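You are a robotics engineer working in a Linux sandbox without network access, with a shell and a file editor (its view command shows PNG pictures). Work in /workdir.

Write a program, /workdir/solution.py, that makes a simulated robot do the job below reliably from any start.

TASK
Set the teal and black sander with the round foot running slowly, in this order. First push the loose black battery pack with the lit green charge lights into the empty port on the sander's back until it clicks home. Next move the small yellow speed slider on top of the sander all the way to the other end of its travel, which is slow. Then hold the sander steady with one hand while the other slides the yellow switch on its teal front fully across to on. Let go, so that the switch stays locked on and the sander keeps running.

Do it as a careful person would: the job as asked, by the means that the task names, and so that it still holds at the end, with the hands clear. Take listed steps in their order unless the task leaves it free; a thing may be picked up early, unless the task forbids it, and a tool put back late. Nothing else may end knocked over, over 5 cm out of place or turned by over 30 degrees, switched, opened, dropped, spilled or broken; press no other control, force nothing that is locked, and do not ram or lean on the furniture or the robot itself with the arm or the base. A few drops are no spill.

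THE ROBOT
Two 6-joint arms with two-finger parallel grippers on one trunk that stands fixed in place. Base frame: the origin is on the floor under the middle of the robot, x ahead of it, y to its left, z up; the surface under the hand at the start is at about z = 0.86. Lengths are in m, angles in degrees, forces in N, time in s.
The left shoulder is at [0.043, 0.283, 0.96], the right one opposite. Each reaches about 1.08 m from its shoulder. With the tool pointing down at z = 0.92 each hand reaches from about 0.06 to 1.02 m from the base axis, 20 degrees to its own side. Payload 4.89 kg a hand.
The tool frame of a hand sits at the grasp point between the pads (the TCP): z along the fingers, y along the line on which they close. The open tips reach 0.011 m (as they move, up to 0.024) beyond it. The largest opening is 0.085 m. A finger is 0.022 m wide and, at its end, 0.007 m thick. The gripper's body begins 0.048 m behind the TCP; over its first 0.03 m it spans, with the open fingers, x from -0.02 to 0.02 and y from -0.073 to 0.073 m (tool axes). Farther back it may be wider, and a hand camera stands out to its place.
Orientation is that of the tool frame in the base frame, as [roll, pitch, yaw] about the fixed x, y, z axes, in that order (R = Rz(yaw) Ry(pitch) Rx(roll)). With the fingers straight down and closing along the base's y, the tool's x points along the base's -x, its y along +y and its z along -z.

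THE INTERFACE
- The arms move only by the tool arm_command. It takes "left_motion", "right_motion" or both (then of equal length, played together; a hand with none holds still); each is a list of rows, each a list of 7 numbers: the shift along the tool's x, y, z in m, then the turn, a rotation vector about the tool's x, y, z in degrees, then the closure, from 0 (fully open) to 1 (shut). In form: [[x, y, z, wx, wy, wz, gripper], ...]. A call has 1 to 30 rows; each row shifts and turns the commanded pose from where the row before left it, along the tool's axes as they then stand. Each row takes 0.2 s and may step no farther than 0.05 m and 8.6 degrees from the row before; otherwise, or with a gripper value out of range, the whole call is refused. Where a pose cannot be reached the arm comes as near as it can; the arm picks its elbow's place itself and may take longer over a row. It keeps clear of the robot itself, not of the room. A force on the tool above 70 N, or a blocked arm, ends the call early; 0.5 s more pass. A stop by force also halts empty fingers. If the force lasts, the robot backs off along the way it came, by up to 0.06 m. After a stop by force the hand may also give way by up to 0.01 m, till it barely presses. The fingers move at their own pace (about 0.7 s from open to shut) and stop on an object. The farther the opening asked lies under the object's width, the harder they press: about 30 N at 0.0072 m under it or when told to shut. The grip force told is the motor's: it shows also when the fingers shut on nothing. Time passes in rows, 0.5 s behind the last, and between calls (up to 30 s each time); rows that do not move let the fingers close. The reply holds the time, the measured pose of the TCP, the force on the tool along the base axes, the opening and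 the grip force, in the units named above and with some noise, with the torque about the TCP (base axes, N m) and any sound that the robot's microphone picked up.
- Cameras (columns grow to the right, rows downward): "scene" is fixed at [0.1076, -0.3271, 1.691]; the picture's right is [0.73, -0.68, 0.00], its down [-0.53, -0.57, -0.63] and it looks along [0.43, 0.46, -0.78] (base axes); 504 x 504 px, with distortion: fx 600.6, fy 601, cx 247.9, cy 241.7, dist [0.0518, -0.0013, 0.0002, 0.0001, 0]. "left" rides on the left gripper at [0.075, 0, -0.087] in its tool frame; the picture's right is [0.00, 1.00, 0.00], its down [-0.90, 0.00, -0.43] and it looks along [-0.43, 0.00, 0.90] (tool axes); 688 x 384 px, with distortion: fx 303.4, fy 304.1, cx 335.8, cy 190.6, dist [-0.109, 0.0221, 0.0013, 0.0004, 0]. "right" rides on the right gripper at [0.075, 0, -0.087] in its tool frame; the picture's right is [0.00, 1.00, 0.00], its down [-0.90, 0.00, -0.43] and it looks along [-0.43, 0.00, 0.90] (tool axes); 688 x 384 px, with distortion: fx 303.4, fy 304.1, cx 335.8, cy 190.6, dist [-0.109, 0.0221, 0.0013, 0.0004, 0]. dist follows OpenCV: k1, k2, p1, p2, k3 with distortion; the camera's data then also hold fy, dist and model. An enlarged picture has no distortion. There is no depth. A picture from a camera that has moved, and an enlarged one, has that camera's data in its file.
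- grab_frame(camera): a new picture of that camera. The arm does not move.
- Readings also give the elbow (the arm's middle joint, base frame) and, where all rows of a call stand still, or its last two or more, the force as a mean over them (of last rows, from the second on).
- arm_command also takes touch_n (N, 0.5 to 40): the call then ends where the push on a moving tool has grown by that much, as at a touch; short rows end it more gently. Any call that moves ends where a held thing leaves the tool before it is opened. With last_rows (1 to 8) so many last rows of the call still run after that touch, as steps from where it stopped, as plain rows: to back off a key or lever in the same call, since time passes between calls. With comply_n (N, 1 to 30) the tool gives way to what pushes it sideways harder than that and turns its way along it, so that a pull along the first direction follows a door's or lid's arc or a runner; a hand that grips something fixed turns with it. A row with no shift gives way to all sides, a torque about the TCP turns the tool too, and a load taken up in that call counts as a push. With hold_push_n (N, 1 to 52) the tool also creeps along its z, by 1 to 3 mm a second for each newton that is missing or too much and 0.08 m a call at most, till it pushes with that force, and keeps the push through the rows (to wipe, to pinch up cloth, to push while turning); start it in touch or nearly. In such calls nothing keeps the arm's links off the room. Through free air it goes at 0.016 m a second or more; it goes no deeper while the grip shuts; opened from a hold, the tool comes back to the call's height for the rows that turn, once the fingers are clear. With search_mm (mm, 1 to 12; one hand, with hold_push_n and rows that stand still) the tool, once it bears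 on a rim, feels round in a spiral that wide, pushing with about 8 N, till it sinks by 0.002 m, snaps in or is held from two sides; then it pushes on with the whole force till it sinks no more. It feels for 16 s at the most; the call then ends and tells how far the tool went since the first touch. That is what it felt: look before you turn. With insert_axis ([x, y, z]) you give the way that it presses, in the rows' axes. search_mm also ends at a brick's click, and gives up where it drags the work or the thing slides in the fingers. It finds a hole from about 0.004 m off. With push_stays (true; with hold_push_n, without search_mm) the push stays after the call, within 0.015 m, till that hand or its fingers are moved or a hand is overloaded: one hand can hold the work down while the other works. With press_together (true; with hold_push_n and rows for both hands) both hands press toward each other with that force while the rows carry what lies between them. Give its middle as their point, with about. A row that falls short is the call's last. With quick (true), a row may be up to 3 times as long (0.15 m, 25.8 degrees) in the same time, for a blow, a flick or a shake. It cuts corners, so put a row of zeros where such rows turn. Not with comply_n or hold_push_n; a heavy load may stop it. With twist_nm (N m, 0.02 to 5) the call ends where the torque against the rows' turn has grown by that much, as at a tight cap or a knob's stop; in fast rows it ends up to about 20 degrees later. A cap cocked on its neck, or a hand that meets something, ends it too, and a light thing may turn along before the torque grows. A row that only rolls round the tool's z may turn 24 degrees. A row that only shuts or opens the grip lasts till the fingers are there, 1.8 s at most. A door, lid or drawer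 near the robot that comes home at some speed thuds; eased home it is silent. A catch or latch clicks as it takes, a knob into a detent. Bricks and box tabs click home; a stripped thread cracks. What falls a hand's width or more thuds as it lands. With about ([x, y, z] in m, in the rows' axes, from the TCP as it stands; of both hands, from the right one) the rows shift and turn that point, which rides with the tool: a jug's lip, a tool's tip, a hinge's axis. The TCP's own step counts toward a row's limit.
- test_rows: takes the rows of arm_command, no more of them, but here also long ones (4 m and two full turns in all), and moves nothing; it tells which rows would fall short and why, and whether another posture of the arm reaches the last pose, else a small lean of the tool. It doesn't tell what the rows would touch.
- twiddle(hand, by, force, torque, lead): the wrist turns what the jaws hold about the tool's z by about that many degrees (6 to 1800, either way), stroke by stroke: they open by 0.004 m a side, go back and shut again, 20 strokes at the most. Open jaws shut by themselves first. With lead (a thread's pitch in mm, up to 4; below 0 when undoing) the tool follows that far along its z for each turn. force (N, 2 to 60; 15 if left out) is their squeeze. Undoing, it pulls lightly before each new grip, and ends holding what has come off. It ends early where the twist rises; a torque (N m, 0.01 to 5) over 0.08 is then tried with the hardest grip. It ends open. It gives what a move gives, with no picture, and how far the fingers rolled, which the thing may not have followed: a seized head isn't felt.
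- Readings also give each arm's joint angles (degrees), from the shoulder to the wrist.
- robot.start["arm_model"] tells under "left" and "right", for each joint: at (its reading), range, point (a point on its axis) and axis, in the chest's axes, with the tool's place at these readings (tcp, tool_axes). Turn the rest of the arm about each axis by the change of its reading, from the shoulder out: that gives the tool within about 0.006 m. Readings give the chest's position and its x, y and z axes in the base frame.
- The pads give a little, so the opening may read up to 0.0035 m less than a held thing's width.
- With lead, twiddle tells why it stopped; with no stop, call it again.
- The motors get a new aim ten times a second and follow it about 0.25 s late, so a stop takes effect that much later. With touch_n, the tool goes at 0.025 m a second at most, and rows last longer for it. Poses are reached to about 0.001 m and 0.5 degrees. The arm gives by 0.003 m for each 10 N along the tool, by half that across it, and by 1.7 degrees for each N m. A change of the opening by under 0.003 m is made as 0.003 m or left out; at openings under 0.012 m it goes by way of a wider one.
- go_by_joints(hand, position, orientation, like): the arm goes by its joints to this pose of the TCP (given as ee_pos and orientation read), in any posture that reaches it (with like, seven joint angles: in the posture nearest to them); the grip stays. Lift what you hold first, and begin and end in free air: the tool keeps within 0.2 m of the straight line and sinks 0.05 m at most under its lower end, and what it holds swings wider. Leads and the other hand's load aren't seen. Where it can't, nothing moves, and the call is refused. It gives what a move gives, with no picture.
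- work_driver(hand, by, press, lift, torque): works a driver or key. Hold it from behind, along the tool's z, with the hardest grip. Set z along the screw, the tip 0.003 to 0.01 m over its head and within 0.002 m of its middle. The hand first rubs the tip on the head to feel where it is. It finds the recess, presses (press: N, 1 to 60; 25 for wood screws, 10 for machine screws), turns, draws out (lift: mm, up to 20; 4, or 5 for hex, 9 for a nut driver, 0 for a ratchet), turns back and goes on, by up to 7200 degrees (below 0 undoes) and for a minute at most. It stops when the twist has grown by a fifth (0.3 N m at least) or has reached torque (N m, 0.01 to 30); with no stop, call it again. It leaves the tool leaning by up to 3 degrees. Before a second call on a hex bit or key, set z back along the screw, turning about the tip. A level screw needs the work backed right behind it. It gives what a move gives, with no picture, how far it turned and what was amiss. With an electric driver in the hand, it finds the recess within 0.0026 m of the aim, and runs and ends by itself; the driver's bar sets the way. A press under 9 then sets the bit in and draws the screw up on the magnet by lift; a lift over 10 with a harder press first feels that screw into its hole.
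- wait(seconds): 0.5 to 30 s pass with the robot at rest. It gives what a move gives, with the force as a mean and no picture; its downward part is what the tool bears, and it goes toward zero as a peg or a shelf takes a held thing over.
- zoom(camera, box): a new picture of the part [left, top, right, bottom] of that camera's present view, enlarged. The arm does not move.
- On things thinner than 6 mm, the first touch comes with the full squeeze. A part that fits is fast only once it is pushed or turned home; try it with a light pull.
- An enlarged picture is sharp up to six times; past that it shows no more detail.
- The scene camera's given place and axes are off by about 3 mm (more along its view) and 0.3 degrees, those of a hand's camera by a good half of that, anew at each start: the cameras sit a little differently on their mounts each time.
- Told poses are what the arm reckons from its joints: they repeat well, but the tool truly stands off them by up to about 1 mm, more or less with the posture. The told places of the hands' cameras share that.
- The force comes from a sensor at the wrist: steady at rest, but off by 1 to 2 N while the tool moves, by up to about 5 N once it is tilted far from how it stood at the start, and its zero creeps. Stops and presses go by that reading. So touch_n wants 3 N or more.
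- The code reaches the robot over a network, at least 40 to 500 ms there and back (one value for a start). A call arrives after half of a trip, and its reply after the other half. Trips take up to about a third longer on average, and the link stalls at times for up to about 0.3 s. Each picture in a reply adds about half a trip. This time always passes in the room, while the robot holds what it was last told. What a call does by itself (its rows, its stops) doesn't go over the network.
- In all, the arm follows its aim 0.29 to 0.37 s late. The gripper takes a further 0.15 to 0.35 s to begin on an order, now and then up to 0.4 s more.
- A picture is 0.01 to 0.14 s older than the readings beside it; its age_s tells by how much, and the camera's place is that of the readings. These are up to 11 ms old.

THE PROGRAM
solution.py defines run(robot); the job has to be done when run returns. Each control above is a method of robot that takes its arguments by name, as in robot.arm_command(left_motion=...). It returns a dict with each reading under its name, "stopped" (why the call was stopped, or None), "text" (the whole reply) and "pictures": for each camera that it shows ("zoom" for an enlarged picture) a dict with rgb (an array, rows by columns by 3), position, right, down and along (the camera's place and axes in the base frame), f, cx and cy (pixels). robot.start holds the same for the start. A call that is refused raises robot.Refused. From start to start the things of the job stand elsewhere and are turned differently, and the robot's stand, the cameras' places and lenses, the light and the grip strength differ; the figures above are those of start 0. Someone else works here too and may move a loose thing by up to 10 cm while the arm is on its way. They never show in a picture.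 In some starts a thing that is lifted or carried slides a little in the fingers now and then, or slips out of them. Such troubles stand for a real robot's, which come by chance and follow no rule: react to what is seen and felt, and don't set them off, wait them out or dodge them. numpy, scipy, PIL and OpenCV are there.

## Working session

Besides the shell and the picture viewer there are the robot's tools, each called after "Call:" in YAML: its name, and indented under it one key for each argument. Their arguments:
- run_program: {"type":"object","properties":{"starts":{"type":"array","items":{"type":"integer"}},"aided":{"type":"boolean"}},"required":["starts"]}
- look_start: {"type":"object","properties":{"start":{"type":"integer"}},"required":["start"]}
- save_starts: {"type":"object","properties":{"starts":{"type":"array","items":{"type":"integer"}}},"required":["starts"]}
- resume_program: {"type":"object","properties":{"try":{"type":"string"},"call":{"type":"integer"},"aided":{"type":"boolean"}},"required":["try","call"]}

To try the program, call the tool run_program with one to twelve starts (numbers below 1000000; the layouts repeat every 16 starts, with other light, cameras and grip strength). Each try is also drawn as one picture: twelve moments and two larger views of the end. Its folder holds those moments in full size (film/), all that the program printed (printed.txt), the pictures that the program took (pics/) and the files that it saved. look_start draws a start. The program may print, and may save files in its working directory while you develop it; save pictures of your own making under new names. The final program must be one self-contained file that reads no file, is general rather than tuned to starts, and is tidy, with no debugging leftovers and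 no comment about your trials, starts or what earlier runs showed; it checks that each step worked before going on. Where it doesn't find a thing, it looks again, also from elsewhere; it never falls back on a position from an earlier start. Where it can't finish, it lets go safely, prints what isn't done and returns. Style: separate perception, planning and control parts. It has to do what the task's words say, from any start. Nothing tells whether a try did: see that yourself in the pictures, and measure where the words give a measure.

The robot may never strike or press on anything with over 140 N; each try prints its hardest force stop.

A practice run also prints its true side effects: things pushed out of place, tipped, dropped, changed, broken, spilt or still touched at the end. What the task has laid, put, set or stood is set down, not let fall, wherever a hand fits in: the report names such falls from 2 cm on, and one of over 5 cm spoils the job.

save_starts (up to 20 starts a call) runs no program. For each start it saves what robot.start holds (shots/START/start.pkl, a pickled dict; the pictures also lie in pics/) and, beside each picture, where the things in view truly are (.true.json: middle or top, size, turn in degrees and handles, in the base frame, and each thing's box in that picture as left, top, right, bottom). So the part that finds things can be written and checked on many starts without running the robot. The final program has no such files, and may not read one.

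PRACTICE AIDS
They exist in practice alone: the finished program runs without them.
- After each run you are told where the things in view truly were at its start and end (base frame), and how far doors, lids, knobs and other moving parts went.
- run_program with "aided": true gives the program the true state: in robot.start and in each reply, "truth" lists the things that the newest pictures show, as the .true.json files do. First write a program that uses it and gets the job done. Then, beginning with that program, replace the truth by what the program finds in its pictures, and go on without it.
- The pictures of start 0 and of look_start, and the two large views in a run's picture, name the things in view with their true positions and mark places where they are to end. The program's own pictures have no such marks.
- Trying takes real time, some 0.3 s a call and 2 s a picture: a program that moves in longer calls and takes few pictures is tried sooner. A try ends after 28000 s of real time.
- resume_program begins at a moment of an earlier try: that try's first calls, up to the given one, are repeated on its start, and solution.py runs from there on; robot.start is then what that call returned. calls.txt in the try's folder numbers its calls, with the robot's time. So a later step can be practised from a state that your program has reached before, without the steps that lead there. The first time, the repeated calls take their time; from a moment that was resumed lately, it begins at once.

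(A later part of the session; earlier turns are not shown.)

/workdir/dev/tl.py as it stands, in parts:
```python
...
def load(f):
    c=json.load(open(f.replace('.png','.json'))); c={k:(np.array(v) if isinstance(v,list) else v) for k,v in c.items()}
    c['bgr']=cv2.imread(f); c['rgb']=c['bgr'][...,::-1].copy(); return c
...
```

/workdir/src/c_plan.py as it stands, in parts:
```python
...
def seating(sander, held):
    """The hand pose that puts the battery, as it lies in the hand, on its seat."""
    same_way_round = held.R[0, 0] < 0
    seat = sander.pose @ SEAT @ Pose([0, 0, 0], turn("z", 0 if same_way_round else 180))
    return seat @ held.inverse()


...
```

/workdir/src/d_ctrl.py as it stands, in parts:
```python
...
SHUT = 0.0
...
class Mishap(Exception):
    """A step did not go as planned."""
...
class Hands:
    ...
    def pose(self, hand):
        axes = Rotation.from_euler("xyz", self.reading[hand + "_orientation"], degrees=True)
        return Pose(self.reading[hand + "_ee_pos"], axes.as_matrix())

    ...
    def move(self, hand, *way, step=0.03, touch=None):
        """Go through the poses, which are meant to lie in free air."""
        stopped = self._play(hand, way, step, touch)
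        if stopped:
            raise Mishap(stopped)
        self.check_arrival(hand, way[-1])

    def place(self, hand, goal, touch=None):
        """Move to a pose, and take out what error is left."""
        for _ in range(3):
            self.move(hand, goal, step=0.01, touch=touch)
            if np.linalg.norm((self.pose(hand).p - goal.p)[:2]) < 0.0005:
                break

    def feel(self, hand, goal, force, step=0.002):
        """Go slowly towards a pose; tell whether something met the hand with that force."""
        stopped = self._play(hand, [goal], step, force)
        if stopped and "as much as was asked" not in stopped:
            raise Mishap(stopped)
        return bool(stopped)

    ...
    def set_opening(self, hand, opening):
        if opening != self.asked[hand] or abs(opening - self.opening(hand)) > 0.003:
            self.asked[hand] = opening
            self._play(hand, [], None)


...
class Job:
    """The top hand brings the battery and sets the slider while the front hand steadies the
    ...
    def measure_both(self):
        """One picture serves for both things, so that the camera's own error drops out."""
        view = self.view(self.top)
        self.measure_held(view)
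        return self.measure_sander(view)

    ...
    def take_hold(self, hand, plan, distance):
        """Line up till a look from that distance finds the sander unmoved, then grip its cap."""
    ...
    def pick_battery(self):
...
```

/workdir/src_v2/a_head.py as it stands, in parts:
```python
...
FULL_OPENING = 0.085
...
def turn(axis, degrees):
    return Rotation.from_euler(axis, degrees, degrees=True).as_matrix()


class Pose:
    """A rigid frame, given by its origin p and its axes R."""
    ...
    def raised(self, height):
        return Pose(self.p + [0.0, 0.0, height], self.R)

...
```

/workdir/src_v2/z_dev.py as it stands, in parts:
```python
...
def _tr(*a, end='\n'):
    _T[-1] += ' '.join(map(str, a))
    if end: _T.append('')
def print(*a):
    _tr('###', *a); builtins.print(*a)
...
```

Call:
run_program:
  starts: [112,113,114,115,116,117,118,119,120,121,122,123]

```text
start 112: the program ran to its end; ended at 180 s after 80 calls; force stops 0; side effects: none; picture: runs/025_start112/film.png
truly, at the start (base frame, m): sander middle [0.583, -0.009, 0.929], turned -85.0 degrees; sander speed slider middle [0.573, -0.017, 1.002], slid to 0.014 (shut 0.0, open 0.014); sander switch middle [0.507, -0.008, 0.947], slid to 0.0 (shut 0.0, open 0.014); varnished door middle [0.625, 0.335, 0.869], turned 90.0 degrees; new sanding disc middle [0.55, -0.19, 0.861], turned 90.0 degrees; battery pack middle [0.35, 0.0, 0.882], turned 90.0 degrees; used sanding disc middle [0.55, -0.012, 0.861], turned 95.0 degrees; heat gun switch middle [0.85, 0.02, 1.044], slid to 0.0 (shut 0.0, open 0.024)
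truly, at the end (base frame, m): sander middle [0.584, -0.01, 0.929], turned -85.0 degrees; sander speed slider middle [0.572, -0.004, 1.002], slid to 0.0 (shut 0.0, open 0.014); sander switch middle [0.509, -0.023, 0.947], slid to 0.014 (shut 0.0, open 0.014); varnished door middle [0.625, 0.335, 0.869], turned 90.0 degrees; new sanding disc middle [0.55, -0.19, 0.861], turned 90.0 degrees; new sanding disc middle [0.7, -0.19, 0.861], turned 90.0 degrees; battery pack middle [0.636, -0.005, 0.934], turned 95.0 degrees; used sanding disc middle [0.551, -0.013, 0.861], turned 95.0 degrees
truly, parts that move: sander speed slider slides from 0 (shut) to 14 (open) mm: 14 at the start, -0 to 14 on the way, 0 at the end; sander switch slides from 0 (shut) to 14 (open) mm: 0 at the start, 0 to 14 on the way, 14 at the end; heat gun switch slides from 0 (shut) to 24 (open) mm: 0 at the start, 0 to 0 on the way, 0 at the end
The sander runs slowly.

start 113: the program ran to its end; ended at 188 s after 77 calls; force stops 0; side effects: none; picture: runs/025_start113/film.png
truly, at the start (base frame, m): sander middle [0.634, 0.039, 0.929], turned -110.0 degrees; sander speed slider middle [0.621, 0.037, 1.002], slid to 0.014 (shut 0.0, open 0.014); sander switch middle [0.566, 0.072, 0.947], slid to 0.0 (shut 0.0, open 0.014); varnished door middle [0.675, 0.385, 0.869], turned 90.0 degrees; battery pack middle [0.4, 0.05, 0.882], turned 90.0 degrees; used sanding disc middle [0.603, 0.051, 0.861], turned 70.0 degrees; new sanding disc middle [0.6, -0.14, 0.861], turned 90.0 degrees
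truly, at the end (base frame, m): sander middle [0.634, 0.039, 0.929], turned -110.0 degrees; sander speed slider middle [0.627, 0.05, 1.002], slid to 0.0 (shut 0.0, open 0.014); sander switch middle [0.561, 0.059, 0.947], slid to 0.014 (shut 0.0, open 0.014); varnished door middle [0.675, 0.385, 0.869], turned 90.0 degrees; new sanding disc middle [0.6, -0.14, 0.861], turned 90.0 degrees; used sanding disc middle [0.603, 0.051, 0.861], turned 70.0 degrees; battery pack middle [0.683, 0.021, 0.934], turned 70.0 degrees
truly, parts that move: sander speed slider slides from 0 (shut) to 14 (open) mm: 14 at the start, -0 to 14 on the way, 0 at the end; sander switch slides from 0 (shut) to 14 (open) mm: 0 at the start, 0 to 14 on the way, 14 at the end; heat gun switch slides from 0 (shut) to 24 (open) mm: 0 at the start, 0 to 0 on the way, 0 at the end
The sander runs slowly.

start 114: the program ran to its end; ended at 187 s after 92 calls; force stops 0; side effects: none; picture: runs/025_start114/film.png
truly, at the start (base frame, m): sander middle [0.649, 0.029, 0.929], turned -101.0 degrees; sander speed slider middle [0.637, 0.024, 1.002], slid to 0.014 (shut 0.0, open 0.014); sander switch middle [0.577, 0.05, 0.947], slid to 0.0 (shut 0.0, open 0.014); varnished door middle [0.675, 0.335, 0.869], turned 90.0 degrees; used sanding disc middle [0.617, 0.035, 0.861], turned 79.0 degrees; battery pack middle [0.4, 0.0, 0.882], turned 90.0 degrees; new sanding disc middle [0.6, -0.19, 0.861], turned 90.0 degrees; heat gun switch middle [0.9, 0.02, 1.044], slid to 0.0 (shut 0.0, open 0.024)
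truly, at the end (base frame, m): sander middle [0.65, 0.029, 0.929], turned -101.0 degrees; sander speed slider middle [0.641, 0.038, 1.002], slid to 0.0 (shut 0.0, open 0.014); sander switch middle [0.575, 0.037, 0.947], slid to 0.014 (shut 0.0, open 0.014); new sanding disc middle [0.6, -0.19, 0.861], turned 90.0 degrees; varnished door middle [0.675, 0.335, 0.869], turned 90.0 degrees; new sanding disc middle [0.75, -0.19, 0.861], turned 90.0 degrees
truly, parts that move: sander speed slider slides from 0 (shut) to 14 (open) mm: 14 at the start, -0 to 14 on the way, 0 at the end; sander switch slides from 0 (shut) to 14 (open) mm: 0 at the start, 0 to 14 on the way, 14 at the end; heat gun switch slides from 0 (shut) to 24 (open) mm: 0 at the start, 0 to 0 on the way, 0 at the end
While pushing the battery home: the battery does not hang free in the hand
The sander runs slowly.

start 115: the program ran to its end; ended at 164 s after 80 calls; force stops 0; side effects: none; picture: runs/025_start115/film.png
truly, at the start (base frame, m): sander middle [0.64, -0.011, 0.929], turned -82.0 degrees; sander speed slider middle [0.63, -0.019, 1.002], slid to 0.014 (shut 0.0, open 0.014); sander switch middle [0.564, -0.015, 0.947], slid to 0.0 (shut 0.0, open 0.014); battery pack middle [0.4, 0.0, 0.882], turned 90.0 degrees; varnished door middle [0.675, 0.335, 0.869], turned 90.0 degrees; new sanding disc middle [0.6, -0.19, 0.861], turned 90.0 degrees; used sanding disc middle [0.607, -0.016, 0.861], turned 98.0 degrees; new sanding disc middle [0.75, -0.19, 0.861], turned 90.0 degrees
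truly, at the end (base frame, m): sander middle [0.639, -0.011, 0.929], turned -80.0 degrees; sander speed slider middle [0.627, -0.006, 1.002], slid to 0.0 (shut 0.0, open 0.014); sander switch middle [0.566, -0.031, 0.947], slid to 0.014 (shut 0.0, open 0.014); new sanding disc middle [0.6, -0.19, 0.861], turned 90.0 degrees; varnished door middle [0.675, 0.335, 0.869], turned 90.0 degrees
truly, parts that move: sander speed slider slides from 0 (shut) to 14 (open) mm: 14 at the start, -0 to 14 on the way, 0 at the end; sander switch slides from 0 (shut) to 14 (open) mm: 0 at the start, 0 to 14 on the way, 14 at the end
The sander runs slowly.

start 116: the program ran to its end; ended at 163 s after 77 calls; force stops 0; side effects: none; picture: runs/025_start116/film.png
truly, at the start (base frame, m): sander middle [0.695, -0.009, 0.929], turned -106.0 degrees; sander speed slider middle [0.682, -0.013, 1.002], slid to 0.014 (shut 0.0, open 0.014); sander switch middle [0.624, 0.018, 0.947], slid to 0.0 (shut 0.0, open 0.014); battery pack middle [0.45, 0.0, 0.882], turned 90.0 degrees; varnished door middle [0.725, 0.335, 0.869], turned 90.0 degrees; new sanding disc middle [0.65, -0.19, 0.861], turned 90.0 degrees; used sanding disc middle [0.663, 0.0, 0.861], turned 74.0 degrees
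truly, at the end (base frame, m): sander middle [0.695, -0.009, 0.929], turned -105.0 degrees; sander speed slider middle [0.687, 0.0, 1.002], slid to 0.0 (shut 0.0, open 0.014); sander switch middle [0.621, 0.003, 0.947], slid to 0.014 (shut 0.0, open 0.014); new sanding disc middle [0.65, -0.19, 0.861], turned 90.0 degrees; varnished door middle [0.725, 0.335, 0.869], turned 90.0 degrees
truly, parts that move: sander speed slider slides from 0 (shut) to 14 (open) mm: 14 at the start, -0 to 14 on the way, 0 at the end; sander switch slides from 0 (shut) to 14 (open) mm: 0 at the start, 0 to 14 on the way, 14 at the end
The sander runs slowly.

start 117: the program ran to its end; ended at 172 s after 82 calls; force stops 0; side effects: none; picture: runs/025_start117/film.png
truly, at the start (base frame, m): sander middle [0.639, 0.067, 0.929], turned -70.0 degrees; sander speed slider middle [0.631, 0.056, 1.002], slid to 0.014 (shut 0.0, open 0.014); sander switch middle [0.566, 0.047, 0.947], slid to 0.0 (shut 0.0, open 0.014); varnished door middle [0.675, 0.385, 0.869], turned 90.0 degrees; new sanding disc middle [0.6, -0.14, 0.861], turned 90.0 degrees; new sanding disc middle [0.75, -0.14, 0.861], turned 90.0 degrees; battery pack middle [0.4, 0.05, 0.882], turned 90.0 degrees; used sanding disc middle [0.608, 0.055, 0.861], turned 110.0 degrees; filled drawer front middle [0.96, 0.45, 0.869], turned 87.0 degrees
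truly, at the end (base frame, m): sander middle [0.639, 0.067, 0.929], turned -69.0 degrees; sander speed slider middle [0.626, 0.07, 1.002], slid to 0.0 (shut 0.0, open 0.014); sander switch middle [0.571, 0.034, 0.947], slid to 0.014 (shut 0.0, open 0.014); varnished door middle [0.675, 0.385, 0.869], turned 90.0 degrees; new sanding disc middle [0.6, -0.14, 0.861], turned 90.0 degrees; battery pack middle [0.688, 0.086, 0.934], turned 111.0 degrees; used sanding disc middle [0.608, 0.056, 0.861], turned 111.0 degrees
truly, parts that move: sander speed slider slides from 0 (shut) to 14 (open) mm: 14 at the start, -0 to 14 on the way, 0 at the end; sander switch slides from 0 (shut) to 14 (open) mm: 0 at the start, 0 to 14 on the way, 14 at the end
The sander runs slowly.

start 118: the program ran to its end; ended at 237 s after 100 calls; force stops 0; side effects: none; picture: runs/025_start118/film.png
truly, at the start (base frame, m): sander middle [0.631, 0.001, 0.929], turned -59.0 degrees; sander speed slider middle [0.626, -0.011, 1.002], slid to 0.014 (shut 0.0, open 0.014); sander switch middle [0.563, -0.032, 0.947], slid to 0.0 (shut 0.0, open 0.014); battery pack middle [0.4, 0.0, 0.882], turned 90.0 degrees; new sanding disc middle [0.6, -0.19, 0.861], turned 90.0 degrees; used sanding disc middle [0.603, -0.016, 0.861], turned 121.0 degrees
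truly, at the end (base frame, m): sander middle [0.631, 0.001, 0.929], turned -59.0 degrees; sander speed slider middle [0.618, 0.002, 1.002], slid to 0.0 (shut 0.0, open 0.014); sander switch middle [0.57, -0.044, 0.947], slid to 0.014 (shut 0.0, open 0.014); new sanding disc middle [0.6, -0.19, 0.861], turned 90.0 degrees; varnished door middle [0.675, 0.335, 0.869], turned 90.0 degrees; battery pack middle [0.676, 0.028, 0.934], turned 122.0 degrees; new sanding disc middle [0.75, -0.19, 0.861], turned 90.0 degrees
truly, parts that move: sander speed slider slides from 0 (shut) to 14 (open) mm: 14 at the start, -0 to 14 on the way, 0 at the end; sander switch slides from 0 (shut) to 14 (open) mm: 0 at the start, 0 to 14 on the way, 14 at the end; heat gun switch slides from 0 (shut) to 24 (open) mm: 0 at the start, 0 to 0 on the way, 0 at the end
While pushing the battery home: the battery does not hang free in the hand
The sander runs slowly.

start 119: the program ran to its end; ended at 159 s after 78 calls; force stops 0; side effects: none; picture: runs/025_start119/film.png
truly, at the start (base frame, m): sander middle [0.588, -0.065, 0.929], turned -112.0 degrees; sander speed slider middle [0.575, -0.068, 1.002], slid to 0.014 (shut 0.0, open 0.014); sander switch middle [0.52, -0.031, 0.947], slid to 0.0 (shut 0.0, open 0.014); new sanding disc middle [0.55, -0.24, 0.861], turned 90.0 degrees; new sanding disc middle [0.7, -0.24, 0.861], turned 90.0 degrees; used sanding disc middle [0.557, -0.053, 0.861], turned 68.0 degrees; battery pack middle [0.35, -0.05, 0.882], turned 90.0 degrees; varnished door middle [0.625, 0.285, 0.869], turned 90.0 degrees; heat gun switch middle [0.85, -0.03, 1.044], slid to 0.0 (shut 0.0, open 0.024)
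truly, at the end (base frame, m): sander middle [0.588, -0.066, 0.929], turned -111.0 degrees; sander speed slider middle [0.581, -0.055, 1.002], slid to 0.0 (shut 0.0, open 0.014); sander switch middle [0.516, -0.045, 0.947], slid to 0.014 (shut 0.0, open 0.014); new sanding disc middle [0.55, -0.24, 0.861], turned 90.0 degrees; varnished door middle [0.625, 0.285, 0.869], turned 90.0 degrees; battery pack middle [0.637, -0.084, 0.934], turned 69.0 degrees; new sanding disc middle [0.7, -0.24, 0.861], turned 90.0 degrees; used sanding disc middle [0.558, -0.054, 0.861], turned 69.0 degrees
truly, parts that move: sander speed slider slides from 0 (shut) to 14 (open) mm: 14 at the start, -0 to 14 on the way, 0 at the end; sander switch slides from 0 (shut) to 14 (open) mm: 0 at the start, 0 to 14 on the way, 14 at the end; heat gun switch slides from 0 (shut) to 24 (open) mm: 0 at the start, 0 to 0 on the way, 0 at the end
The sander runs slowly.

start 120: the program ran to its end; ended at 158 s after 81 calls; force stops 0; side effects: none; picture: runs/025_start120/film.png
truly, at the start (base frame, m): sander middle [0.586, -0.019, 0.929], turned -99.0 degrees; sander speed slider middle [0.574, -0.024, 1.002], slid to 0.014 (shut 0.0, open 0.014); sander switch middle [0.512, -0.001, 0.947], slid to 0.0 (shut 0.0, open 0.014); new sanding disc middle [0.55, -0.19, 0.861], turned 90.0 degrees; varnished door middle [0.625, 0.335, 0.869], turned 90.0 degrees; new sanding disc middle [0.7, -0.19, 0.861], turned 90.0 degrees; used sanding disc middle [0.553, -0.014, 0.861], turned 81.0 degrees; battery pack middle [0.35, 0.0, 0.882], turned 90.0 degrees; heat gun switch middle [0.85, 0.02, 1.044], slid to 0.0 (shut 0.0, open 0.024); heat gun middle [0.825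, 0.008, 0.949], turned -65.0 degrees
truly, at the end (base frame, m): sander middle [0.586, -0.02, 0.929], turned -98.0 degrees; sander speed slider middle [0.576, -0.011, 1.002], slid to 0.0 (shut 0.0, open 0.014); sander switch middle [0.51, -0.016, 0.947], slid to 0.014 (shut 0.0, open 0.014); varnished door middle [0.625, 0.335, 0.869], turned 90.0 degrees; new sanding disc middle [0.55, -0.19, 0.861], turned 90.0 degrees; new sanding disc middle [0.7, -0.19, 0.861], turned 90.0 degrees; battery pack middle [0.637, -0.027, 0.934], turned 82.0 degrees; used sanding disc middle [0.553, -0.015, 0.861], turned 82.0 degrees
truly, parts that move: sander speed slider slides from 0 (shut) to 14 (open) mm: 14 at the start, -0 to 14 on the way, 0 at the end; sander switch slides from 0 (shut) to 14 (open) mm: 0 at the start, 0 to 14 on the way, 14 at the end; heat gun switch slides from 0 (shut) to 24 (open) mm: 0 at the start, 0 to 0 on the way, 0 at the end
The sander runs slowly.

start 121: the program ran to its end; ended at 200 s after 99 calls; force stops 0; side effects: none; picture: runs/025_start121/film.png
truly, at the start (base frame, m): sander middle [0.598, 0.076, 0.929], turned -84.0 degrees; sander speed slider middle [0.588, 0.068, 1.002], slid to 0.014 (shut 0.0, open 0.014); sander switch middle [0.522, 0.076, 0.947], slid to 0.0 (shut 0.0, open 0.014); new sanding disc middle [0.55, -0.14, 0.861], turned 90.0 degrees; new sanding disc middle [0.7, -0.14, 0.861], turned 90.0 degrees; used sanding disc middle [0.565, 0.073, 0.861], turned 96.0 degrees; varnished door middle [0.625, 0.385, 0.869], turned 90.0 degrees; battery pack middle [0.35, 0.05, 0.882], turned 90.0 degrees; heat gun middle [0.825, 0.058, 0.949], turned -65.0 degrees
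truly, at the end (base frame, m): sander middle [0.598, 0.076, 0.929], turned -84.0 degrees; sander speed slider middle [0.587, 0.082, 1.002], slid to 0.0 (shut 0.0, open 0.014); sander switch middle [0.524, 0.061, 0.947], slid to 0.014 (shut 0.0, open 0.014); varnished door middle [0.625, 0.385, 0.869], turned 90.0 degrees; new sanding disc middle [0.55, -0.14, 0.861], turned 90.0 degrees; battery pack middle [0.65, 0.082, 0.934], turned 96.0 degrees; used sanding disc middle [0.565, 0.073, 0.861], turned 96.0 degrees; new sanding disc middle [0.7, -0.14, 0.861], turned 90.0 degrees
truly, parts that move: sander speed slider slides from 0 (shut) to 14 (open) mm: 14 at the start, -0 to 14 on the way, 0 at the end; sander switch slides from 0 (shut) to 14 (open) mm: 0 at the start, 0 to 14 on the way, 14 at the end; heat gun switch slides from 0 (shut) to 24 (open) mm: 0 at the start, 0 to 0 on the way, 0 at the end
While pushing the battery home: the battery does not hang free in the hand
The sander runs slowly.

start 122: the program ran to its end; ended at 157 s after 79 calls; force stops 0; side effects: none; picture: runs/025_start122/film.png
truly, at the start (base frame, m): sander middle [0.642, -0.016, 0.929], turned -95.0 degrees; sander speed slider middle [0.63, -0.022, 1.002], slid to 0.014 (shut 0.0, open 0.014); sander switch middle [0.567, -0.003, 0.947], slid to 0.0 (shut 0.0, open 0.014); new sanding disc middle [0.6, -0.19, 0.861], turned 90.0 degrees; battery pack middle [0.4, 0.0, 0.882], turned 90.0 degrees; new sanding disc middle [0.75, -0.19, 0.861], turned 90.0 degrees; used sanding disc middle [0.609, -0.013, 0.861], turned 85.0 degrees; varnished door middle [0.675, 0.335, 0.869], turned 90.0 degrees
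truly, at the end (base frame, m): sander middle [0.643, -0.016, 0.929], turned -94.0 degrees; sander speed slider middle [0.632, -0.008, 1.002], slid to 0.0 (shut 0.0, open 0.014); sander switch middle [0.567, -0.018, 0.947], slid to 0.014 (shut 0.0, open 0.014); new sanding disc middle [0.6, -0.19, 0.861], turned 90.0 degrees; varnished door middle [0.675, 0.335, 0.869], turned 90.0 degrees; new sanding disc middle [0.75, -0.19, 0.861], turned 90.0 degrees
truly, parts that move: sander speed slider slides from 0 (shut) to 14 (open) mm: 14 at the start, -0 to 14 on the way, 0 at the end; sander switch slides from 0 (shut) to 14 (open) mm: 0 at the start, 0 to 14 on the way, 14 at the end; heat gun switch slides from 0 (shut) to 24 (open) mm: 0 at the start, 0 to 0 on the way, 0 at the end
The sander runs slowly.

start 123: the program ran to its end; ended at 193 s after 80 calls; force stops 0; side effects: none; picture: runs/025_start123/film.png
truly, at the start (base frame, m): sander middle [0.696, -0.011, 0.929], turned -92.0 degrees; sander speed slider middle [0.685, -0.018, 1.002], slid to 0.014 (shut 0.0, open 0.014); sander switch middle [0.621, -0.002, 0.947], slid to 0.0 (shut 0.0, open 0.014); varnished door middle [0.725, 0.335, 0.869], turned 90.0 degrees; battery pack middle [0.45, 0.0, 0.882], turned 90.0 degrees; used sanding disc middle [0.663, -0.01, 0.861], turned 88.0 degrees; new sanding disc middle [0.65, -0.19, 0.861], turned 90.0 degrees
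truly, at the end (base frame, m): sander middle [0.697, -0.011, 0.929], turned -91.0 degrees; sander speed slider middle [0.686, -0.004, 1.002], slid to 0.0 (shut 0.0, open 0.014); sander switch middle [0.621, -0.017, 0.947], slid to 0.014 (shut 0.0, open 0.014); new sanding disc middle [0.65, -0.19, 0.861], turned 90.0 degrees; varnished door middle [0.725, 0.335, 0.869], turned 90.0 degrees
truly, parts that move: sander speed slider slides from 0 (shut) to 14 (open) mm: 14 at the start, -0 to 14 on the way, 0 at the end; sander switch slides from 0 (shut) to 14 (open) mm: 0 at the start, 0 to 14 on the way, 14 at the end
The sander runs slowly.
```

```bash
cd /workdir && cat > dev/slips.py <<'EOF'
import sys,glob,re,pickle,numpy as np
for r in sys.argv[1:]:
  for d in sorted(glob.glob(f'/workdir/runs/{r}_start*')):
    L=open(d+'/trace.txt').read().splitlines()
    out=[];z=None;t0=None;t=None;p=None
    for l in L:
        m=re.match(r'\s*(\d+)\s+([\d.]+) (\S+)\s+([lr]) \[([^\]]*)\] \[[^\]]*\] F\[([^\]]*)\] o([\d.]+)(.*)',l)
        if m:
            t=float(m[2]); 
            if any(k in m[3] for k in('pick_battery','carry','press_home')): p=eval(m[5]); 
            if m[3].endswith('carry_over_seat/move'): t0=t; out.append(f'| lift@{t:.0f}')
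            if 'carry' in m[3] and 'stopped' in m[8]: out.append(f'JOLT t+{t-t0:.0f} F{m[6]} p{np.round(p,3).tolist()}')
        m=re.match(r'\s+follow_held B \[([^\]]*)\] yaw \S+ tilt \[([^\]]*)\]',l)
        if m:
            b=eval(m[1]); out.append(f'{(p[2]-b[2])*1e3:.0f}({abs(eval(m[2])[0]):.0f}°)')
        if l.startswith('### While'): out.append(f'MISHAP t+{t-(t0 or 0):.0f} '+l.split(': ',1)[1][:30])
    print(d.split('/')[-1],' '.join(out))
EOF
python3 dev/slips.py 024 025
```

```text
024_start101 10(0°) | lift@31 17(0°) 17(0°)
024_start106 10(0°) | lift@26 MISHAP t+0 the battery does not hang free 11(0°) | lift@62 11(0°) 12(0°)
024_start108 11(0°) | lift@27 JOLT t+4 F-0.3, -1.8, 0.2 p[0.365, -0.049, 0.912] MISHAP t+4 the battery does not hang free 11(0°) | lift@64 11(0°) 15(0°)
024_start110 10(0°) | lift@26 10(0°) 10(0°)
024_start31 11(0°) | lift@21 11(0°) 12(0°)
024_start38 11(0°) | lift@27 JOLT t+8 F0.1, 0.2, -1.1 p[0.433, -0.104, 0.913] MISHAP t+8 the battery does not hang free 11(0°) | lift@71 11(0°) 11(0°)
025_start112 12(0°) | lift@29 11(0°) 12(0°)
025_start113 11(0°) | lift@28 10(0°) 10(0°)
025_start114 10(0°) | lift@24 JOLT t+2 F1.1, -0.7, 0.0 p[0.413, -0.03, 0.911] MISHAP t+2 the battery does not hang free 11(0°) | lift@57 11(0°) 18(1°)
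025_start115 10(0°) | lift@27 10(0°) 11(0°)
025_start116 11(0°) | lift@24 11(0°) 11(0°)
025_start117 11(0°) | lift@28 11(0°) 10(0°)
025_start118 12(0°) | lift@31 JOLT t+2 F0.2, -1.0, 0.2 p[0.402, -0.011, 0.911] MISHAP t+2 the battery does not hang free 11(0°) | lift@72 11(0°) 11(0°)
025_start119 10(0°) | lift@27 11(0°) 11(0°)
025_start120 11(0°) | lift@24 11(0°) 11(0°)
025_start121 11(0°) | lift@27 JOLT t+2 F0.7, -0.2, 0.2 p[0.357, 0.03, 0.911] MISHAP t+2 the battery does not hang free 11(0°) | lift@62 16(0°) 15(0°)
025_start122 10(0°) | lift@23 10(0°) 10(0°)
025_start123 10(0°) | lift@28 10(0°) 10(0°)
```

```bash
cd /workdir && cat > src/z_fault.py <<'EOF'

# ---- fault injection ----
import os, json
def _scenario(robot):
    key = json.load(open('/workdir/dev/faults.json'))
    T = {t['name']: t for t in robot.start['truth']}
    c = T['sander']['centre']
    for k, v in key.items():
        if np.hypot(c[0] - v['at'][0], c[1] - v['at'][1]) < 0.0015: return v['do']
    return ['none']
_SC = [None]
def _drop(job):
    job.hands.set_opening(job.top, 0.069); job.hands.set_opening(job.top, SHUT)
    _SC[0] = ['done']
_carry = Job.carry
def _carry2(self, *way):
    if _SC[0][0] == 'drop' and self.put_down_way:
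        _carry(self, Pose(way[-1].p + self.sander.pose.R @ [0, -_SC[0][1], 0], way[-1].R)); _drop(self)
    _carry(self, *way)
Job.carry = _carry2
_press = Job.press_home
def _press2(self):
    if _SC[0][0] == 'hoverdrop': _drop(self)
    if _SC[0][0] == 'tips':
        _SC[0] = ['done']
        self.measure_both(); seat = seating(self.sander, self.held)
        self.hands.place(self.top, seat.raised(0.006), touch=6); self.hands.feel(self.top, seat.raised(-0.012), force=5)
        return True
    r = _press(self)
    if _SC[0][0] == 'afterlatch':
        _SC[0] = ['done']; raise Mishap('injected')
    return r
Job.press_home = _press2
_choose = Job.choose_roles
def _choose2(self):
    _choose(self)
    sc = _SC[0]
    if sc[0] in ('battery', 'sander'):
        _SC[0] = ['done']; h, top = self.hands, self.top
        back = h.pose(top); old = (self.sander, self.battery)
        if sc[0] == 'battery':
            self.pick_battery(); z = 0.005
        else:
            self.take_hold(top, top_hold, 0.07); z = 0.006
        a = h.pose(top); b = Pose(a.p + [sc[1], sc[2], 0], turn('z', sc[3]) @ a.R)
        h.move(top, a.raised(z), b.raised(z), b, step=0.01); h.set_opening(top, FULL_OPENING); self.held = None
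        h.move(top, b.raised(0.15), back); self.sander, self.battery = old
        _tr('### moved', sc)
Job.choose_roles = _choose2
_run2 = run
def run(robot):
    _SC[0] = _scenario(robot); print('scenario', _SC[0]); _run2(robot)
EOF
cat > mk.sh <<'EOF'
#!/bin/bash
cd /workdir; cat src/a_head.py src/b_percep.py src/c_plan.py src/d_ctrl.py > solution.py
if [ "$1" != final ]; then cat src/z_dev.py >> solution.py; fi
if [ "$1" == fault ]; then cat src/z_fault.py >> solution.py; fi
python3 -c "import ast;exec(open('solution.py').read())" && wc -l solution.py
EOF
cat > dev/setf.py <<'EOF'
import json,sys
AT={0:(0.583,-0.009),1:(0.634,0.039),2:(0.649,0.029),3:(0.64,-0.011),4:(0.695,-0.009),5:(0.639,0.067),6:(0.631,0.001),7:(0.588,-0.065),8:(0.586,-0.019),9:(0.598,0.076),10:(0.642,-0.016),11:(0.696,-0.011),12:(0.603,0.0),14:(0.653,0.0)}
S=eval(sys.argv[1])
json.dump({k:{'at':AT[k],'do':v} for k,v in S.items()},open('/workdir/dev/faults.json','w'))
EOF
python3 dev/setf.py "{0:['drop',0.12],1:['drop',0.045],2:['drop',0.02],3:['hoverdrop'],4:['tips'],5:['afterlatch'],7:['drop',0.075]}"; ./mk.sh fault
```

```text
1094 solution.py
```

Call:
run_program:
  starts: [0,1,2,3,4,5,7]
  aided: true

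```text
start 0: the program ran to its end; ended at 325 s after 136 calls; force stops 0; side effects: none; picture: runs/026_start0/film.png
truly, at the start (base frame, m): sander middle [0.583, -0.009, 0.929], turned -85.0 degrees; sander speed slider middle [0.573, -0.017, 1.002], slid to 0.014 (shut 0.0, open 0.014); sander switch middle [0.507, -0.008, 0.947], slid to 0.0 (shut 0.0, open 0.014); new sanding disc middle [0.55, -0.19, 0.861], turned 90.0 degrees; varnished door middle [0.625, 0.335, 0.869], turned 90.0 degrees; new sanding disc middle [0.7, -0.19, 0.861], turned 90.0 degrees; used sanding disc middle [0.55, -0.012, 0.861], turned 95.0 degrees; heat gun switch middle [0.85, 0.02, 1.044], slid to 0.0 (shut 0.0, open 0.024); battery pack middle [0.35, 0.0, 0.882], turned 90.0 degrees; heat gun middle [0.825, 0.008, 0.949], turned -65.0 degrees
truly, at the end (base frame, m): sander middle [0.584, -0.009, 0.929], turned -85.0 degrees; sander speed slider middle [0.572, -0.003, 1.002], slid to 0.0 (shut 0.0, open 0.014); sander switch middle [0.509, -0.023, 0.947], slid to 0.014 (shut 0.0, open 0.014); varnished door middle [0.625, 0.335, 0.869], turned 90.0 degrees; new sanding disc middle [0.55, -0.19, 0.861], turned 90.0 degrees; new sanding disc middle [0.7, -0.19, 0.861], turned 90.0 degrees; battery pack middle [0.636, -0.004, 0.934], turned 95.0 degrees; used sanding disc middle [0.551, -0.012, 0.861], turned 95.0 degrees
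truly, parts that move: sander speed slider slides from 0 (shut) to 14 (open) mm: 14 at the start, -0 to 14 on the way, 0 at the end; sander switch slides from 0 (shut) to 14 (open) mm: 0 at the start, 0 to 14 on the way, 14 at the end; heat gun switch slides from 0 (shut) to 24 (open) mm: 0 at the start, 0 to 0 on the way, 0 at the end
scenario ['drop', 0.12]
While pushing the battery home: the battery does not hang free in the hand
While pushing the battery home: the battery does not hang free in the hand
While pushing the battery home: the battery does not hang free in the hand
The sander runs slowly.

start 1: the program ran to its end; ended at 212 s after 101 calls; force stops 0; side effects: none; picture: runs/026_start1/film.png
truly, at the start (base frame, m): sander middle [0.634, 0.039, 0.929], turned -110.0 degrees; sander speed slider middle [0.621, 0.037, 1.002], slid to 0.014 (shut 0.0, open 0.014); sander switch middle [0.566, 0.072, 0.947], slid to 0.0 (shut 0.0, open 0.014); new sanding disc middle [0.6, -0.14, 0.861], turned 90.0 degrees; new sanding disc middle [0.75, -0.14, 0.861], turned 90.0 degrees; varnished door middle [0.675, 0.385, 0.869], turned 90.0 degrees; battery pack middle [0.4, 0.05, 0.882], turned 90.0 degrees; used sanding disc middle [0.603, 0.051, 0.861], turned 70.0 degrees
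truly, at the end (base frame, m): sander middle [0.634, 0.039, 0.929], turned -109.0 degrees; sander speed slider middle [0.626, 0.049, 1.002], slid to 0.0 (shut 0.0, open 0.014); sander switch middle [0.561, 0.057, 0.947], slid to 0.014 (shut 0.0, open 0.014); varnished door middle [0.675, 0.385, 0.869], turned 90.0 degrees; new sanding disc middle [0.6, -0.14, 0.861], turned 90.0 degrees; used sanding disc middle [0.603, 0.05, 0.861], turned 71.0 degrees; battery pack middle [0.683, 0.022, 0.934], turned 70.0 degrees
truly, parts that move: sander speed slider slides from 0 (shut) to 14 (open) mm: 14 at the start, -0 to 14 on the way, 0 at the end; sander switch slides from 0 (shut) to 14 (open) mm: 0 at the start, 0 to 14 on the way, 14 at the end; heat gun switch slides from 0 (shut) to 24 (open) mm: 0 at the start, 0 to 0 on the way, 0 at the end
scenario ['drop', 0.045]
While pushing the battery home: the battery does not hang free in the hand
The sander runs slowly.

start 2: the program ran to its end; ended at 215 s after 102 calls; force stops 0; side effects: none; picture: runs/026_start2/film.png
truly, at the start (base frame, m): sander middle [0.649, 0.029, 0.929], turned -101.0 degrees; sander speed slider middle [0.637, 0.024, 1.002], slid to 0.014 (shut 0.0, open 0.014); sander switch middle [0.577, 0.05, 0.947], slid to 0.0 (shut 0.0, open 0.014); battery pack middle [0.4, 0.0, 0.882], turned 90.0 degrees; new sanding disc middle [0.6, -0.19, 0.861], turned 90.0 degrees; used sanding disc middle [0.617, 0.035, 0.861], turned 79.0 degrees; new sanding disc middle [0.75, -0.19, 0.861], turned 90.0 degrees
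truly, at the end (base frame, m): sander middle [0.65, 0.029, 0.929], turned -100.0 degrees; sander speed slider middle [0.641, 0.038, 1.002], slid to 0.0 (shut 0.0, open 0.014); sander switch middle [0.575, 0.036, 0.947], slid to 0.014 (shut 0.0, open 0.014); new sanding disc middle [0.6, -0.19, 0.861], turned 90.0 degrees; varnished door middle [0.675, 0.335, 0.869], turned 90.0 degrees
truly, parts that move: sander speed slider slides from 0 (shut) to 14 (open) mm: 14 at the start, -0 to 14 on the way, 0 at the end; sander switch slides from 0 (shut) to 14 (open) mm: 0 at the start, 0 to 14 on the way, 14 at the end
scenario ['drop', 0.02]
While pushing the battery home: the battery does not hang free in the hand
The sander runs slowly.

start 3: the program ran to its end; ended at 240 s after 107 calls; force stops 0; side effects: none; picture: runs/026_start3/film.png
truly, at the start (base frame, m): sander middle [0.64, -0.011, 0.929], turned -82.0 degrees; sander speed slider middle [0.63, -0.02, 1.002], slid to 0.014 (shut 0.0, open 0.014); sander switch middle [0.564, -0.015, 0.947], slid to 0.0 (shut 0.0, open 0.014); new sanding disc middle [0.6, -0.19, 0.861], turned 90.0 degrees; new sanding disc middle [0.75, -0.19, 0.861], turned 90.0 degrees; battery pack middle [0.4, 0.0, 0.882], turned 90.0 degrees; used sanding disc middle [0.607, -0.016, 0.861], turned 98.0 degrees; varnished door middle [0.675, 0.335, 0.869], turned 90.0 degrees
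truly, at the end (base frame, m): sander middle [0.64, -0.012, 0.929], turned -81.0 degrees; sander speed slider middle [0.628, -0.007, 1.002], slid to 0.0 (shut 0.0, open 0.014); sander switch middle [0.566, -0.031, 0.947], slid to 0.014 (shut 0.0, open 0.014); new sanding disc middle [0.6, -0.19, 0.861], turned 90.0 degrees; varnished door middle [0.675, 0.335, 0.869], turned 90.0 degrees; new sanding disc middle [0.75, -0.19, 0.861], turned 90.0 degrees
truly, parts that move: sander speed slider slides from 0 (shut) to 14 (open) mm: 14 at the start, -0 to 14 on the way, 0 at the end; sander switch slides from 0 (shut) to 14 (open) mm: 0 at the start, 0 to 14 on the way, 14 at the end; heat gun switch slides from 0 (shut) to 24 (open) mm: 0 at the start, 0 to 0 on the way, 0 at the end
scenario ['hoverdrop']
While pushing the battery home: the battery is not in the hand
The sander runs slowly.

start 4: the program ran to its end; ended at 265 s after 121 calls; force stops 0; side effects: none; picture: runs/026_start4/film.png
truly, at the start (base frame, m): sander middle [0.695, -0.009, 0.929], turned -106.0 degrees; sander speed slider middle [0.682, -0.013, 1.002], slid to 0.014 (shut 0.0, open 0.014); sander switch middle [0.624, 0.018, 0.947], slid to 0.0 (shut 0.0, open 0.014); new sanding disc middle [0.65, -0.19, 0.861], turned 90.0 degrees; battery pack middle [0.45, 0.0, 0.882], turned 90.0 degrees; varnished door middle [0.725, 0.335, 0.869], turned 90.0 degrees; used sanding disc middle [0.663, 0.0, 0.861], turned 74.0 degrees; new sanding disc middle [0.8, -0.19, 0.861], turned 90.0 degrees
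truly, at the end (base frame, m): sander middle [0.696, -0.01, 0.929], turned -105.0 degrees; sander speed slider middle [0.688, -0.001, 1.002], slid to 0.0 (shut 0.0, open 0.014); sander switch middle [0.622, 0.003, 0.947], slid to 0.014 (shut 0.0, open 0.014); new sanding disc middle [0.65, -0.19, 0.861], turned 90.0 degrees; varnished door middle [0.725, 0.335, 0.869], turned 90.0 degrees
truly, parts that move: sander speed slider slides from 0 (shut) to 14 (open) mm: 14 at the start, -0 to 14 on the way, 0 at the end; sander switch slides from 0 (shut) to 14 (open) mm: 0 at the start, 0 to 14 on the way, 14 at the end; heat gun switch slides from 0 (shut) to 24 (open) mm: 0 at the start, 0 to 0 on the way, 0 at the end
scenario ['tips']
While pushing the battery home: the battery did not latch
The sander runs slowly.

start 5: the program ran to its end; ended at 250 s after 117 calls; force stops 0; side effects: none; picture: runs/026_start5/film.png
truly, at the start (base frame, m): sander middle [0.639, 0.067, 0.929], turned -70.0 degrees; sander speed slider middle [0.631, 0.056, 1.002], slid to 0.014 (shut 0.0, open 0.014); sander switch middle [0.566, 0.047, 0.947], slid to 0.0 (shut 0.0, open 0.014); new sanding disc middle [0.6, -0.14, 0.861], turned 90.0 degrees; battery pack middle [0.4, 0.05, 0.882], turned 90.0 degrees; used sanding disc middle [0.608, 0.055, 0.861], turned 110.0 degrees; varnished door middle [0.675, 0.385, 0.869], turned 90.0 degrees; new sanding disc middle [0.75, -0.14, 0.861], turned 90.0 degrees; heat gun middle [0.875, 0.058, 0.949], turned -65.0 degrees
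truly, at the end (base frame, m): sander middle [0.639, 0.067, 0.929], turned -69.0 degrees; sander speed slider middle [0.627, 0.07, 1.002], slid to 0.0 (shut 0.0, open 0.014); sander switch middle [0.571, 0.034, 0.947], slid to 0.014 (shut 0.0, open 0.014); varnished door middle [0.675, 0.385, 0.869], turned 90.0 degrees; new sanding disc middle [0.6, -0.14, 0.861], turned 90.0 degrees; battery pack middle [0.688, 0.086, 0.934], turned 111.0 degrees; used sanding disc middle [0.608, 0.056, 0.861], turned 111.0 degrees
truly, parts that move: sander speed slider slides from 0 (shut) to 14 (open) mm: 14 at the start, -0 to 14 on the way, 0 at the end; sander switch slides from 0 (shut) to 14 (open) mm: 0 at the start, 0 to 14 on the way, 14 at the end; heat gun switch slides from 0 (shut) to 24 (open) mm: 0 at the start, 0 to 0 on the way, 0 at the end
scenario ['afterlatch']
While pushing the battery home: injected
The sander runs slowly.

start 7: the program ran to its end; ended at 205 s after 96 calls; force stops 0; side effects: none; picture: runs/026_start7/film.png
truly, at the start (base frame, m): sander middle [0.588, -0.065, 0.929], turned -112.0 degrees; sander speed slider middle [0.575, -0.068, 1.002], slid to 0.014 (shut 0.0, open 0.014); sander switch middle [0.52, -0.031, 0.947], slid to 0.0 (shut 0.0, open 0.014); new sanding disc middle [0.55, -0.24, 0.861], turned 90.0 degrees; varnished door middle [0.625, 0.285, 0.869], turned 90.0 degrees; new sanding disc middle [0.7, -0.24, 0.861], turned 90.0 degrees; battery pack middle [0.35, -0.05, 0.882], turned 90.0 degrees; used sanding disc middle [0.557, -0.053, 0.861], turned 68.0 degrees
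truly, at the end (base frame, m): sander middle [0.588, -0.065, 0.929], turned -112.0 degrees; sander speed slider middle [0.575, -0.068, 1.002], slid to 0.014 (shut 0.0, open 0.014); sander switch middle [0.52, -0.031, 0.947], slid to 0.0 (shut 0.0, open 0.014); new sanding disc middle [0.55, -0.24, 0.861], turned 90.0 degrees; varnished door middle [0.625, 0.285, 0.869], turned 90.0 degrees; battery pack middle [0.609, -0.154, 0.882], turned 67.0 degrees; new sanding disc middle [0.7, -0.24, 0.861], turned 90.0 degrees; used sanding disc middle [0.557, -0.053, 0.861], turned 68.0 degrees
truly, parts that move: sander speed slider slides from 0 (shut) to 14 (open) mm: 14 at the start, 14 to 14 on the way, 14 at the end; sander switch slides from 0 (shut) to 14 (open) mm: 0 at the start, 0 to 0 on the way, 0 at the end
scenario ['drop', 0.075]
While pushing the battery home: the battery does not hang free in the hand
While pushing the battery home: stopped in row 8 (right hand): the force on the tool changed by as much as was asked; the commanded pose now lies on the row's line, as far along as the tool got
While pushing the battery home: stopped in row 9 (right hand): the force on the tool changed by as much as was asked; the commanded pose now lies on the row's line, as far along as the tool got
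While pushing the battery home: stopped in row 9 (right hand): the force on the tool changed by as much as was asked; the commanded pose now lies on the row's line, as far along as the tool got
While pushing the battery home: stopped in row 9 (right hand): the force on the tool changed by as much as was asked; the commanded pose now lies on the row's line, as far along as the tool got
While pushing the battery home: stopped in row 9 (right hand): the force on the tool changed by as much as was asked; the commanded pose now lies on the row's line, as far along as the tool got
While pushing the battery home: stopped in row 9 (right hand): the force on the tool changed by as much as was asked; the commanded pose now lies on the row's line, as far along as the tool got
While pushing the battery home: stopped in row 9 (right hand): the force on the tool changed by as much as was asked; the commanded pose now lies on the row's line, as far along as the tool got
Not done: pushing the battery home; setting the speed slider; switching the sander on
```

```bash
cd /workdir && python3 dev/slips.py 026; echo; grep -B7 -A1 '### While' runs/026_start0/trace.txt | grep -v '^        ' | sed -e 's/  TRUE.*pack/ pack/; s/  */ /g' | cut -c1-170 | tail -22; echo; grep -E 'tips|holds_ag|release|###' runs/026_start4/trace.txt | grep -v '^        '| sed -e 's/  */ /g' | cut -c1-200 | head -14;  echo; grep -B4 '### While' runs/026_start7/trace.txt | sed -e 's/  TRUE.*pack/ pack/; s/  */ /g' | cut -c1-170 | sed -n 6,12p
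```

```text
026_start0 11(0°) | lift@32 JOLT t+5 F0.1, -1.2, 0.8 p[0.363, -0.055, 0.912] MISHAP t+5 the battery does not hang free 12(0°) | lift@77 MISHAP t+0 the battery does not hang free 11(0°) | lift@118 17(0°) MISHAP t+38 the battery does not hang free 11(1°) | lift@191 20(0°) 21(0°)
026_start1 10(0°) | lift@23 10(0°) MISHAP t+39 the battery does not hang free 11(1°) | lift@98 11(1°) 11(1°)
026_start2 12(0°) | lift@24 11(0°) MISHAP t+43 the battery does not hang free 11(0°) | lift@103 11(0°) 11(2°)
026_start3 11(0°) | lift@30 11(1°) MISHAP t+59 the battery is not in the hand 11(0°) 2(0°)
026_start4 10(0°) | lift@26 10(0°) 10(0°) 11(0°) MISHAP t+83 the battery did not latch 11(0°) 1(0°)
026_start5 10(0°) | lift@28 11(0°) 11(0°) MISHAP t+72 injected 11(0°) 1(0°)
026_start7 10(0°) | lift@22 10(0°) MISHAP t+35 the battery does not hang free MISHAP t+56 stopped in row 8 (right hand): MISHAP t+76 stopped in row 9 (right hand): MISHAP t+95 stopped in row 9 (right hand): MISHAP t+116 stopped in row 9 (right hand): MISHAP t+136 stopped in row 9 (right hand): MISHAP t+156 stopped in row 9 (right hand): MISHAP t+175 stopped in row 9 (right hand):

 13 PICTURE left seat_battery/carry_over_seat/view pack [0.35, 0.0, 0.882] 90.0 t0 slider 0.014 switch 0.0
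 14 32.3 seat_battery/carry_over_seat/move r [0.3501, -0.0003, 0.9114] [179.9, 0.0, -180.0] F[0.1, -0.2, -3.4] o0.062 
 15 35.4 carry_over_seat/carry/feel r [0.3558, -0.0386, 0.9123] [-179.9, -0.1, -175.2] F[0.2, 0.3, -3.6] o0.062 
 16 37.4 carry_over_seat/carry/feel r [0.3629, -0.055, 0.912] [-179.8, -0.1, -175.2] F[0.1, -1.2, 0.8] o0.0632 stopped in row 3 (right hand): the force on the tool change
### While pushing the battery home: the battery does not hang free in the hand
 17 38.9 let_go/put_battery_down/feel r [0.3628, -0.0548, 0.9121] [-179.8, -0.1, -175.2] F[0.7, 0.3, 0.4] o0.062 stopped in row 3 (right hand): the force on the tool chan
--
 29 70.5 seat_battery/pick_battery/move r [0.3631, -0.0552, 0.8939] [180.0, 0.1, -175.0] F[0.0, -0.1, 0.4] o0.085 
 30 73.5 seat_battery/pick_battery/set_opening r [0.3631, -0.0551, 0.8939] [179.9, 0.1, -175.0] F[-0.2, -0.1, 0.9] o0.062 
 31 PICTURE right seat_battery/pick_battery/view pack [0.362, -0.055, 0.882] 95.0 t0 slider 0.014 switch 0.0
 32 PICTURE left seat_battery/carry_over_seat/view pack [0.362, -0.055, 0.882] 95.0 t0 slider 0.014 switch 0.0
 33 77.1 seat_battery/carry_over_seat/move r [0.3629, -0.0549, 0.9125] [179.9, 0.2, -175.0] F[-0.3, 0.1, 0.3] o0.062 
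### While pushing the battery home: the battery does not hang free in the hand
 34 78.7 let_go/put_battery_down/feel r [0.3629, -0.055, 0.9125] [179.9, 0.2, -175.0] F[-0.6, 0.6, -2.8] o0.062 stopped in row 3 (right hand): the force on the tool chang
--
 61 PICTURE right carry_over_seat/measure_both/view pack [0.644, -0.126, 0.947] 95.0 t0 slider 0.014 switch 0.0
 62 150.3 carry_over_seat/carry/feel r [0.6449, -0.1246, 0.9706] [179.8, -0.1, -175.7] F[0.0, 0.0, -3.4] o0.062 
 63 152.4 seat_battery/carry_over_seat/set_opening r [0.6449, -0.1246, 0.9706] [179.8, -0.1, -175.6] F[0.2, 0.3, -1.0] o0.0694 
 64 154.9 seat_battery/carry_over_seat/set_opening r [0.6449, -0.1245, 0.9706] [179.8, -0.1, -175.7] F[0.3, 0.4, -0.2] o0.0 
 65 156.5 carry_over_seat/carry/feel r [0.6472, -0.1249, 0.9707] [-179.8, -0.5, -175.7] F[-0.2, 0.1, 0.5] o0.0 
### While pushing the battery home: the battery does not hang free in the hand
 66 159.1 let_go/withdraw/set_opening r [0.6472, -0.1248, 0.9709] [-179.8, -0.5, -175.6] F[-0.2, 0.1, 0.5] o0.085 

### scenario ['tips']
 37 84.0 seat_battery/release_battery/set_opening r [0.7454, -0.0228, 0.9455] [-179.7, -0.4, 164.1] F[1.2, -0.0, 0.5] o0.0852 
 38 86.5 seat_battery/release_battery/move r [0.7451, -0.0228, 0.9951] [-179.7, -0.4, 164.1] F[1.2, 0.2, 0.2] o0.0852 
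 39 89.0 seat_battery/press_with_fingertips/set_opening r [0.7451, -0.0227, 0.9951] [-179.7, -0.4, 164.1] F[1.6, 0.3, 0.3] o0.0 
 40 93.3 seat_battery/press_with_fingertips/feel r [0.7451, -0.0228, 0.9793] [-179.9, -0.1, 164.1] F[1.0, 0.5, 1.4] o0.0 heard: snap stopped in row 18 (right hand): the force on the tool changed by as
 41 95.4 seat_battery/press_with_fingertips/move r [0.7447, -0.023, 1.0089] [-179.9, -0.1, 164.1] F[0.9, -0.6, -0.1] o0.0 
 48 108.0 seat_battery/holds_against_pull/nudge r [0.7453, -0.0239, 0.9478] [180.0, 0.4, 164.1] F[2.2, 1.0, -5.1] o0.062 heard: pop 
 49 109.7 seat_battery/holds_against_pull/nudge r [0.7456, -0.0243, 0.945] [179.8, 0.5, 164.1] F[0.1, -0.0, 2.2] o0.062 
### While pushing the battery home: the battery did not latch
 69 160.8 seat_battery/holds_against_pull/nudge r [0.7453, -0.0244, 0.9489] [-179.9, 0.0, 164.2] F[1.2, -0.5, -4.0] o0.062 
 70 162.5 seat_battery/holds_against_pull/nudge r [0.7457, -0.0244, 0.9457] [180.0, 0.0, 164.2] F[0.8, -0.8, -1.0] o0.062 
 84 184.3 seat_battery/holds_against_pull/nudge r [0.7459, -0.0241, 0.9447] [179.9, 0.2, 164.2] F[0.6, -0.1, -9.3] o0.062 
 85 186.1 seat_battery/holds_against_pull/nudge r [0.7462, -0.0241, 0.9445] [179.9, 0.0, 164.2] F[-0.5, -1.1, -0.4] o0.062 
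 86 188.6 seat_battery/release_battery/set_opening r [0.7462, -0.0241, 0.9445] [179.9, 0.1, 164.2] F[1.0, -0.4, -0.0] o0.0852 

--
 37 76.1 seat_battery/pick_battery/move r [0.607, -0.1544, 0.9518] [179.7, -0.2, 156.7] F[0.4, 0.0, 0.2] o0.0851 
 38 PICTURE right seat_battery/pick_battery/view pack [0.609, -0.154, 0.882] 67.0 t0 slider 0.014 switch 0.0
 follow B [0.6087, -0.1537, 0.8812] yaw -23.36 tilt [-0.0, -0.0] k [0.0, 0.0] (False, False) sup 0.71
 39 78.5 seat_battery/pick_battery/move r [0.6076, -0.1539, 0.9218] [179.4, -0.1, 156.7] F[0.3, -0.3, 1.3] o0.0851 stopped in row 8 (right hand): the force on the tool ch
### While pushing the battery home: stopped in row 8 (right hand): the force on the tool changed by as much as was asked; the commanded pose now lies on the row's line, a
--
```

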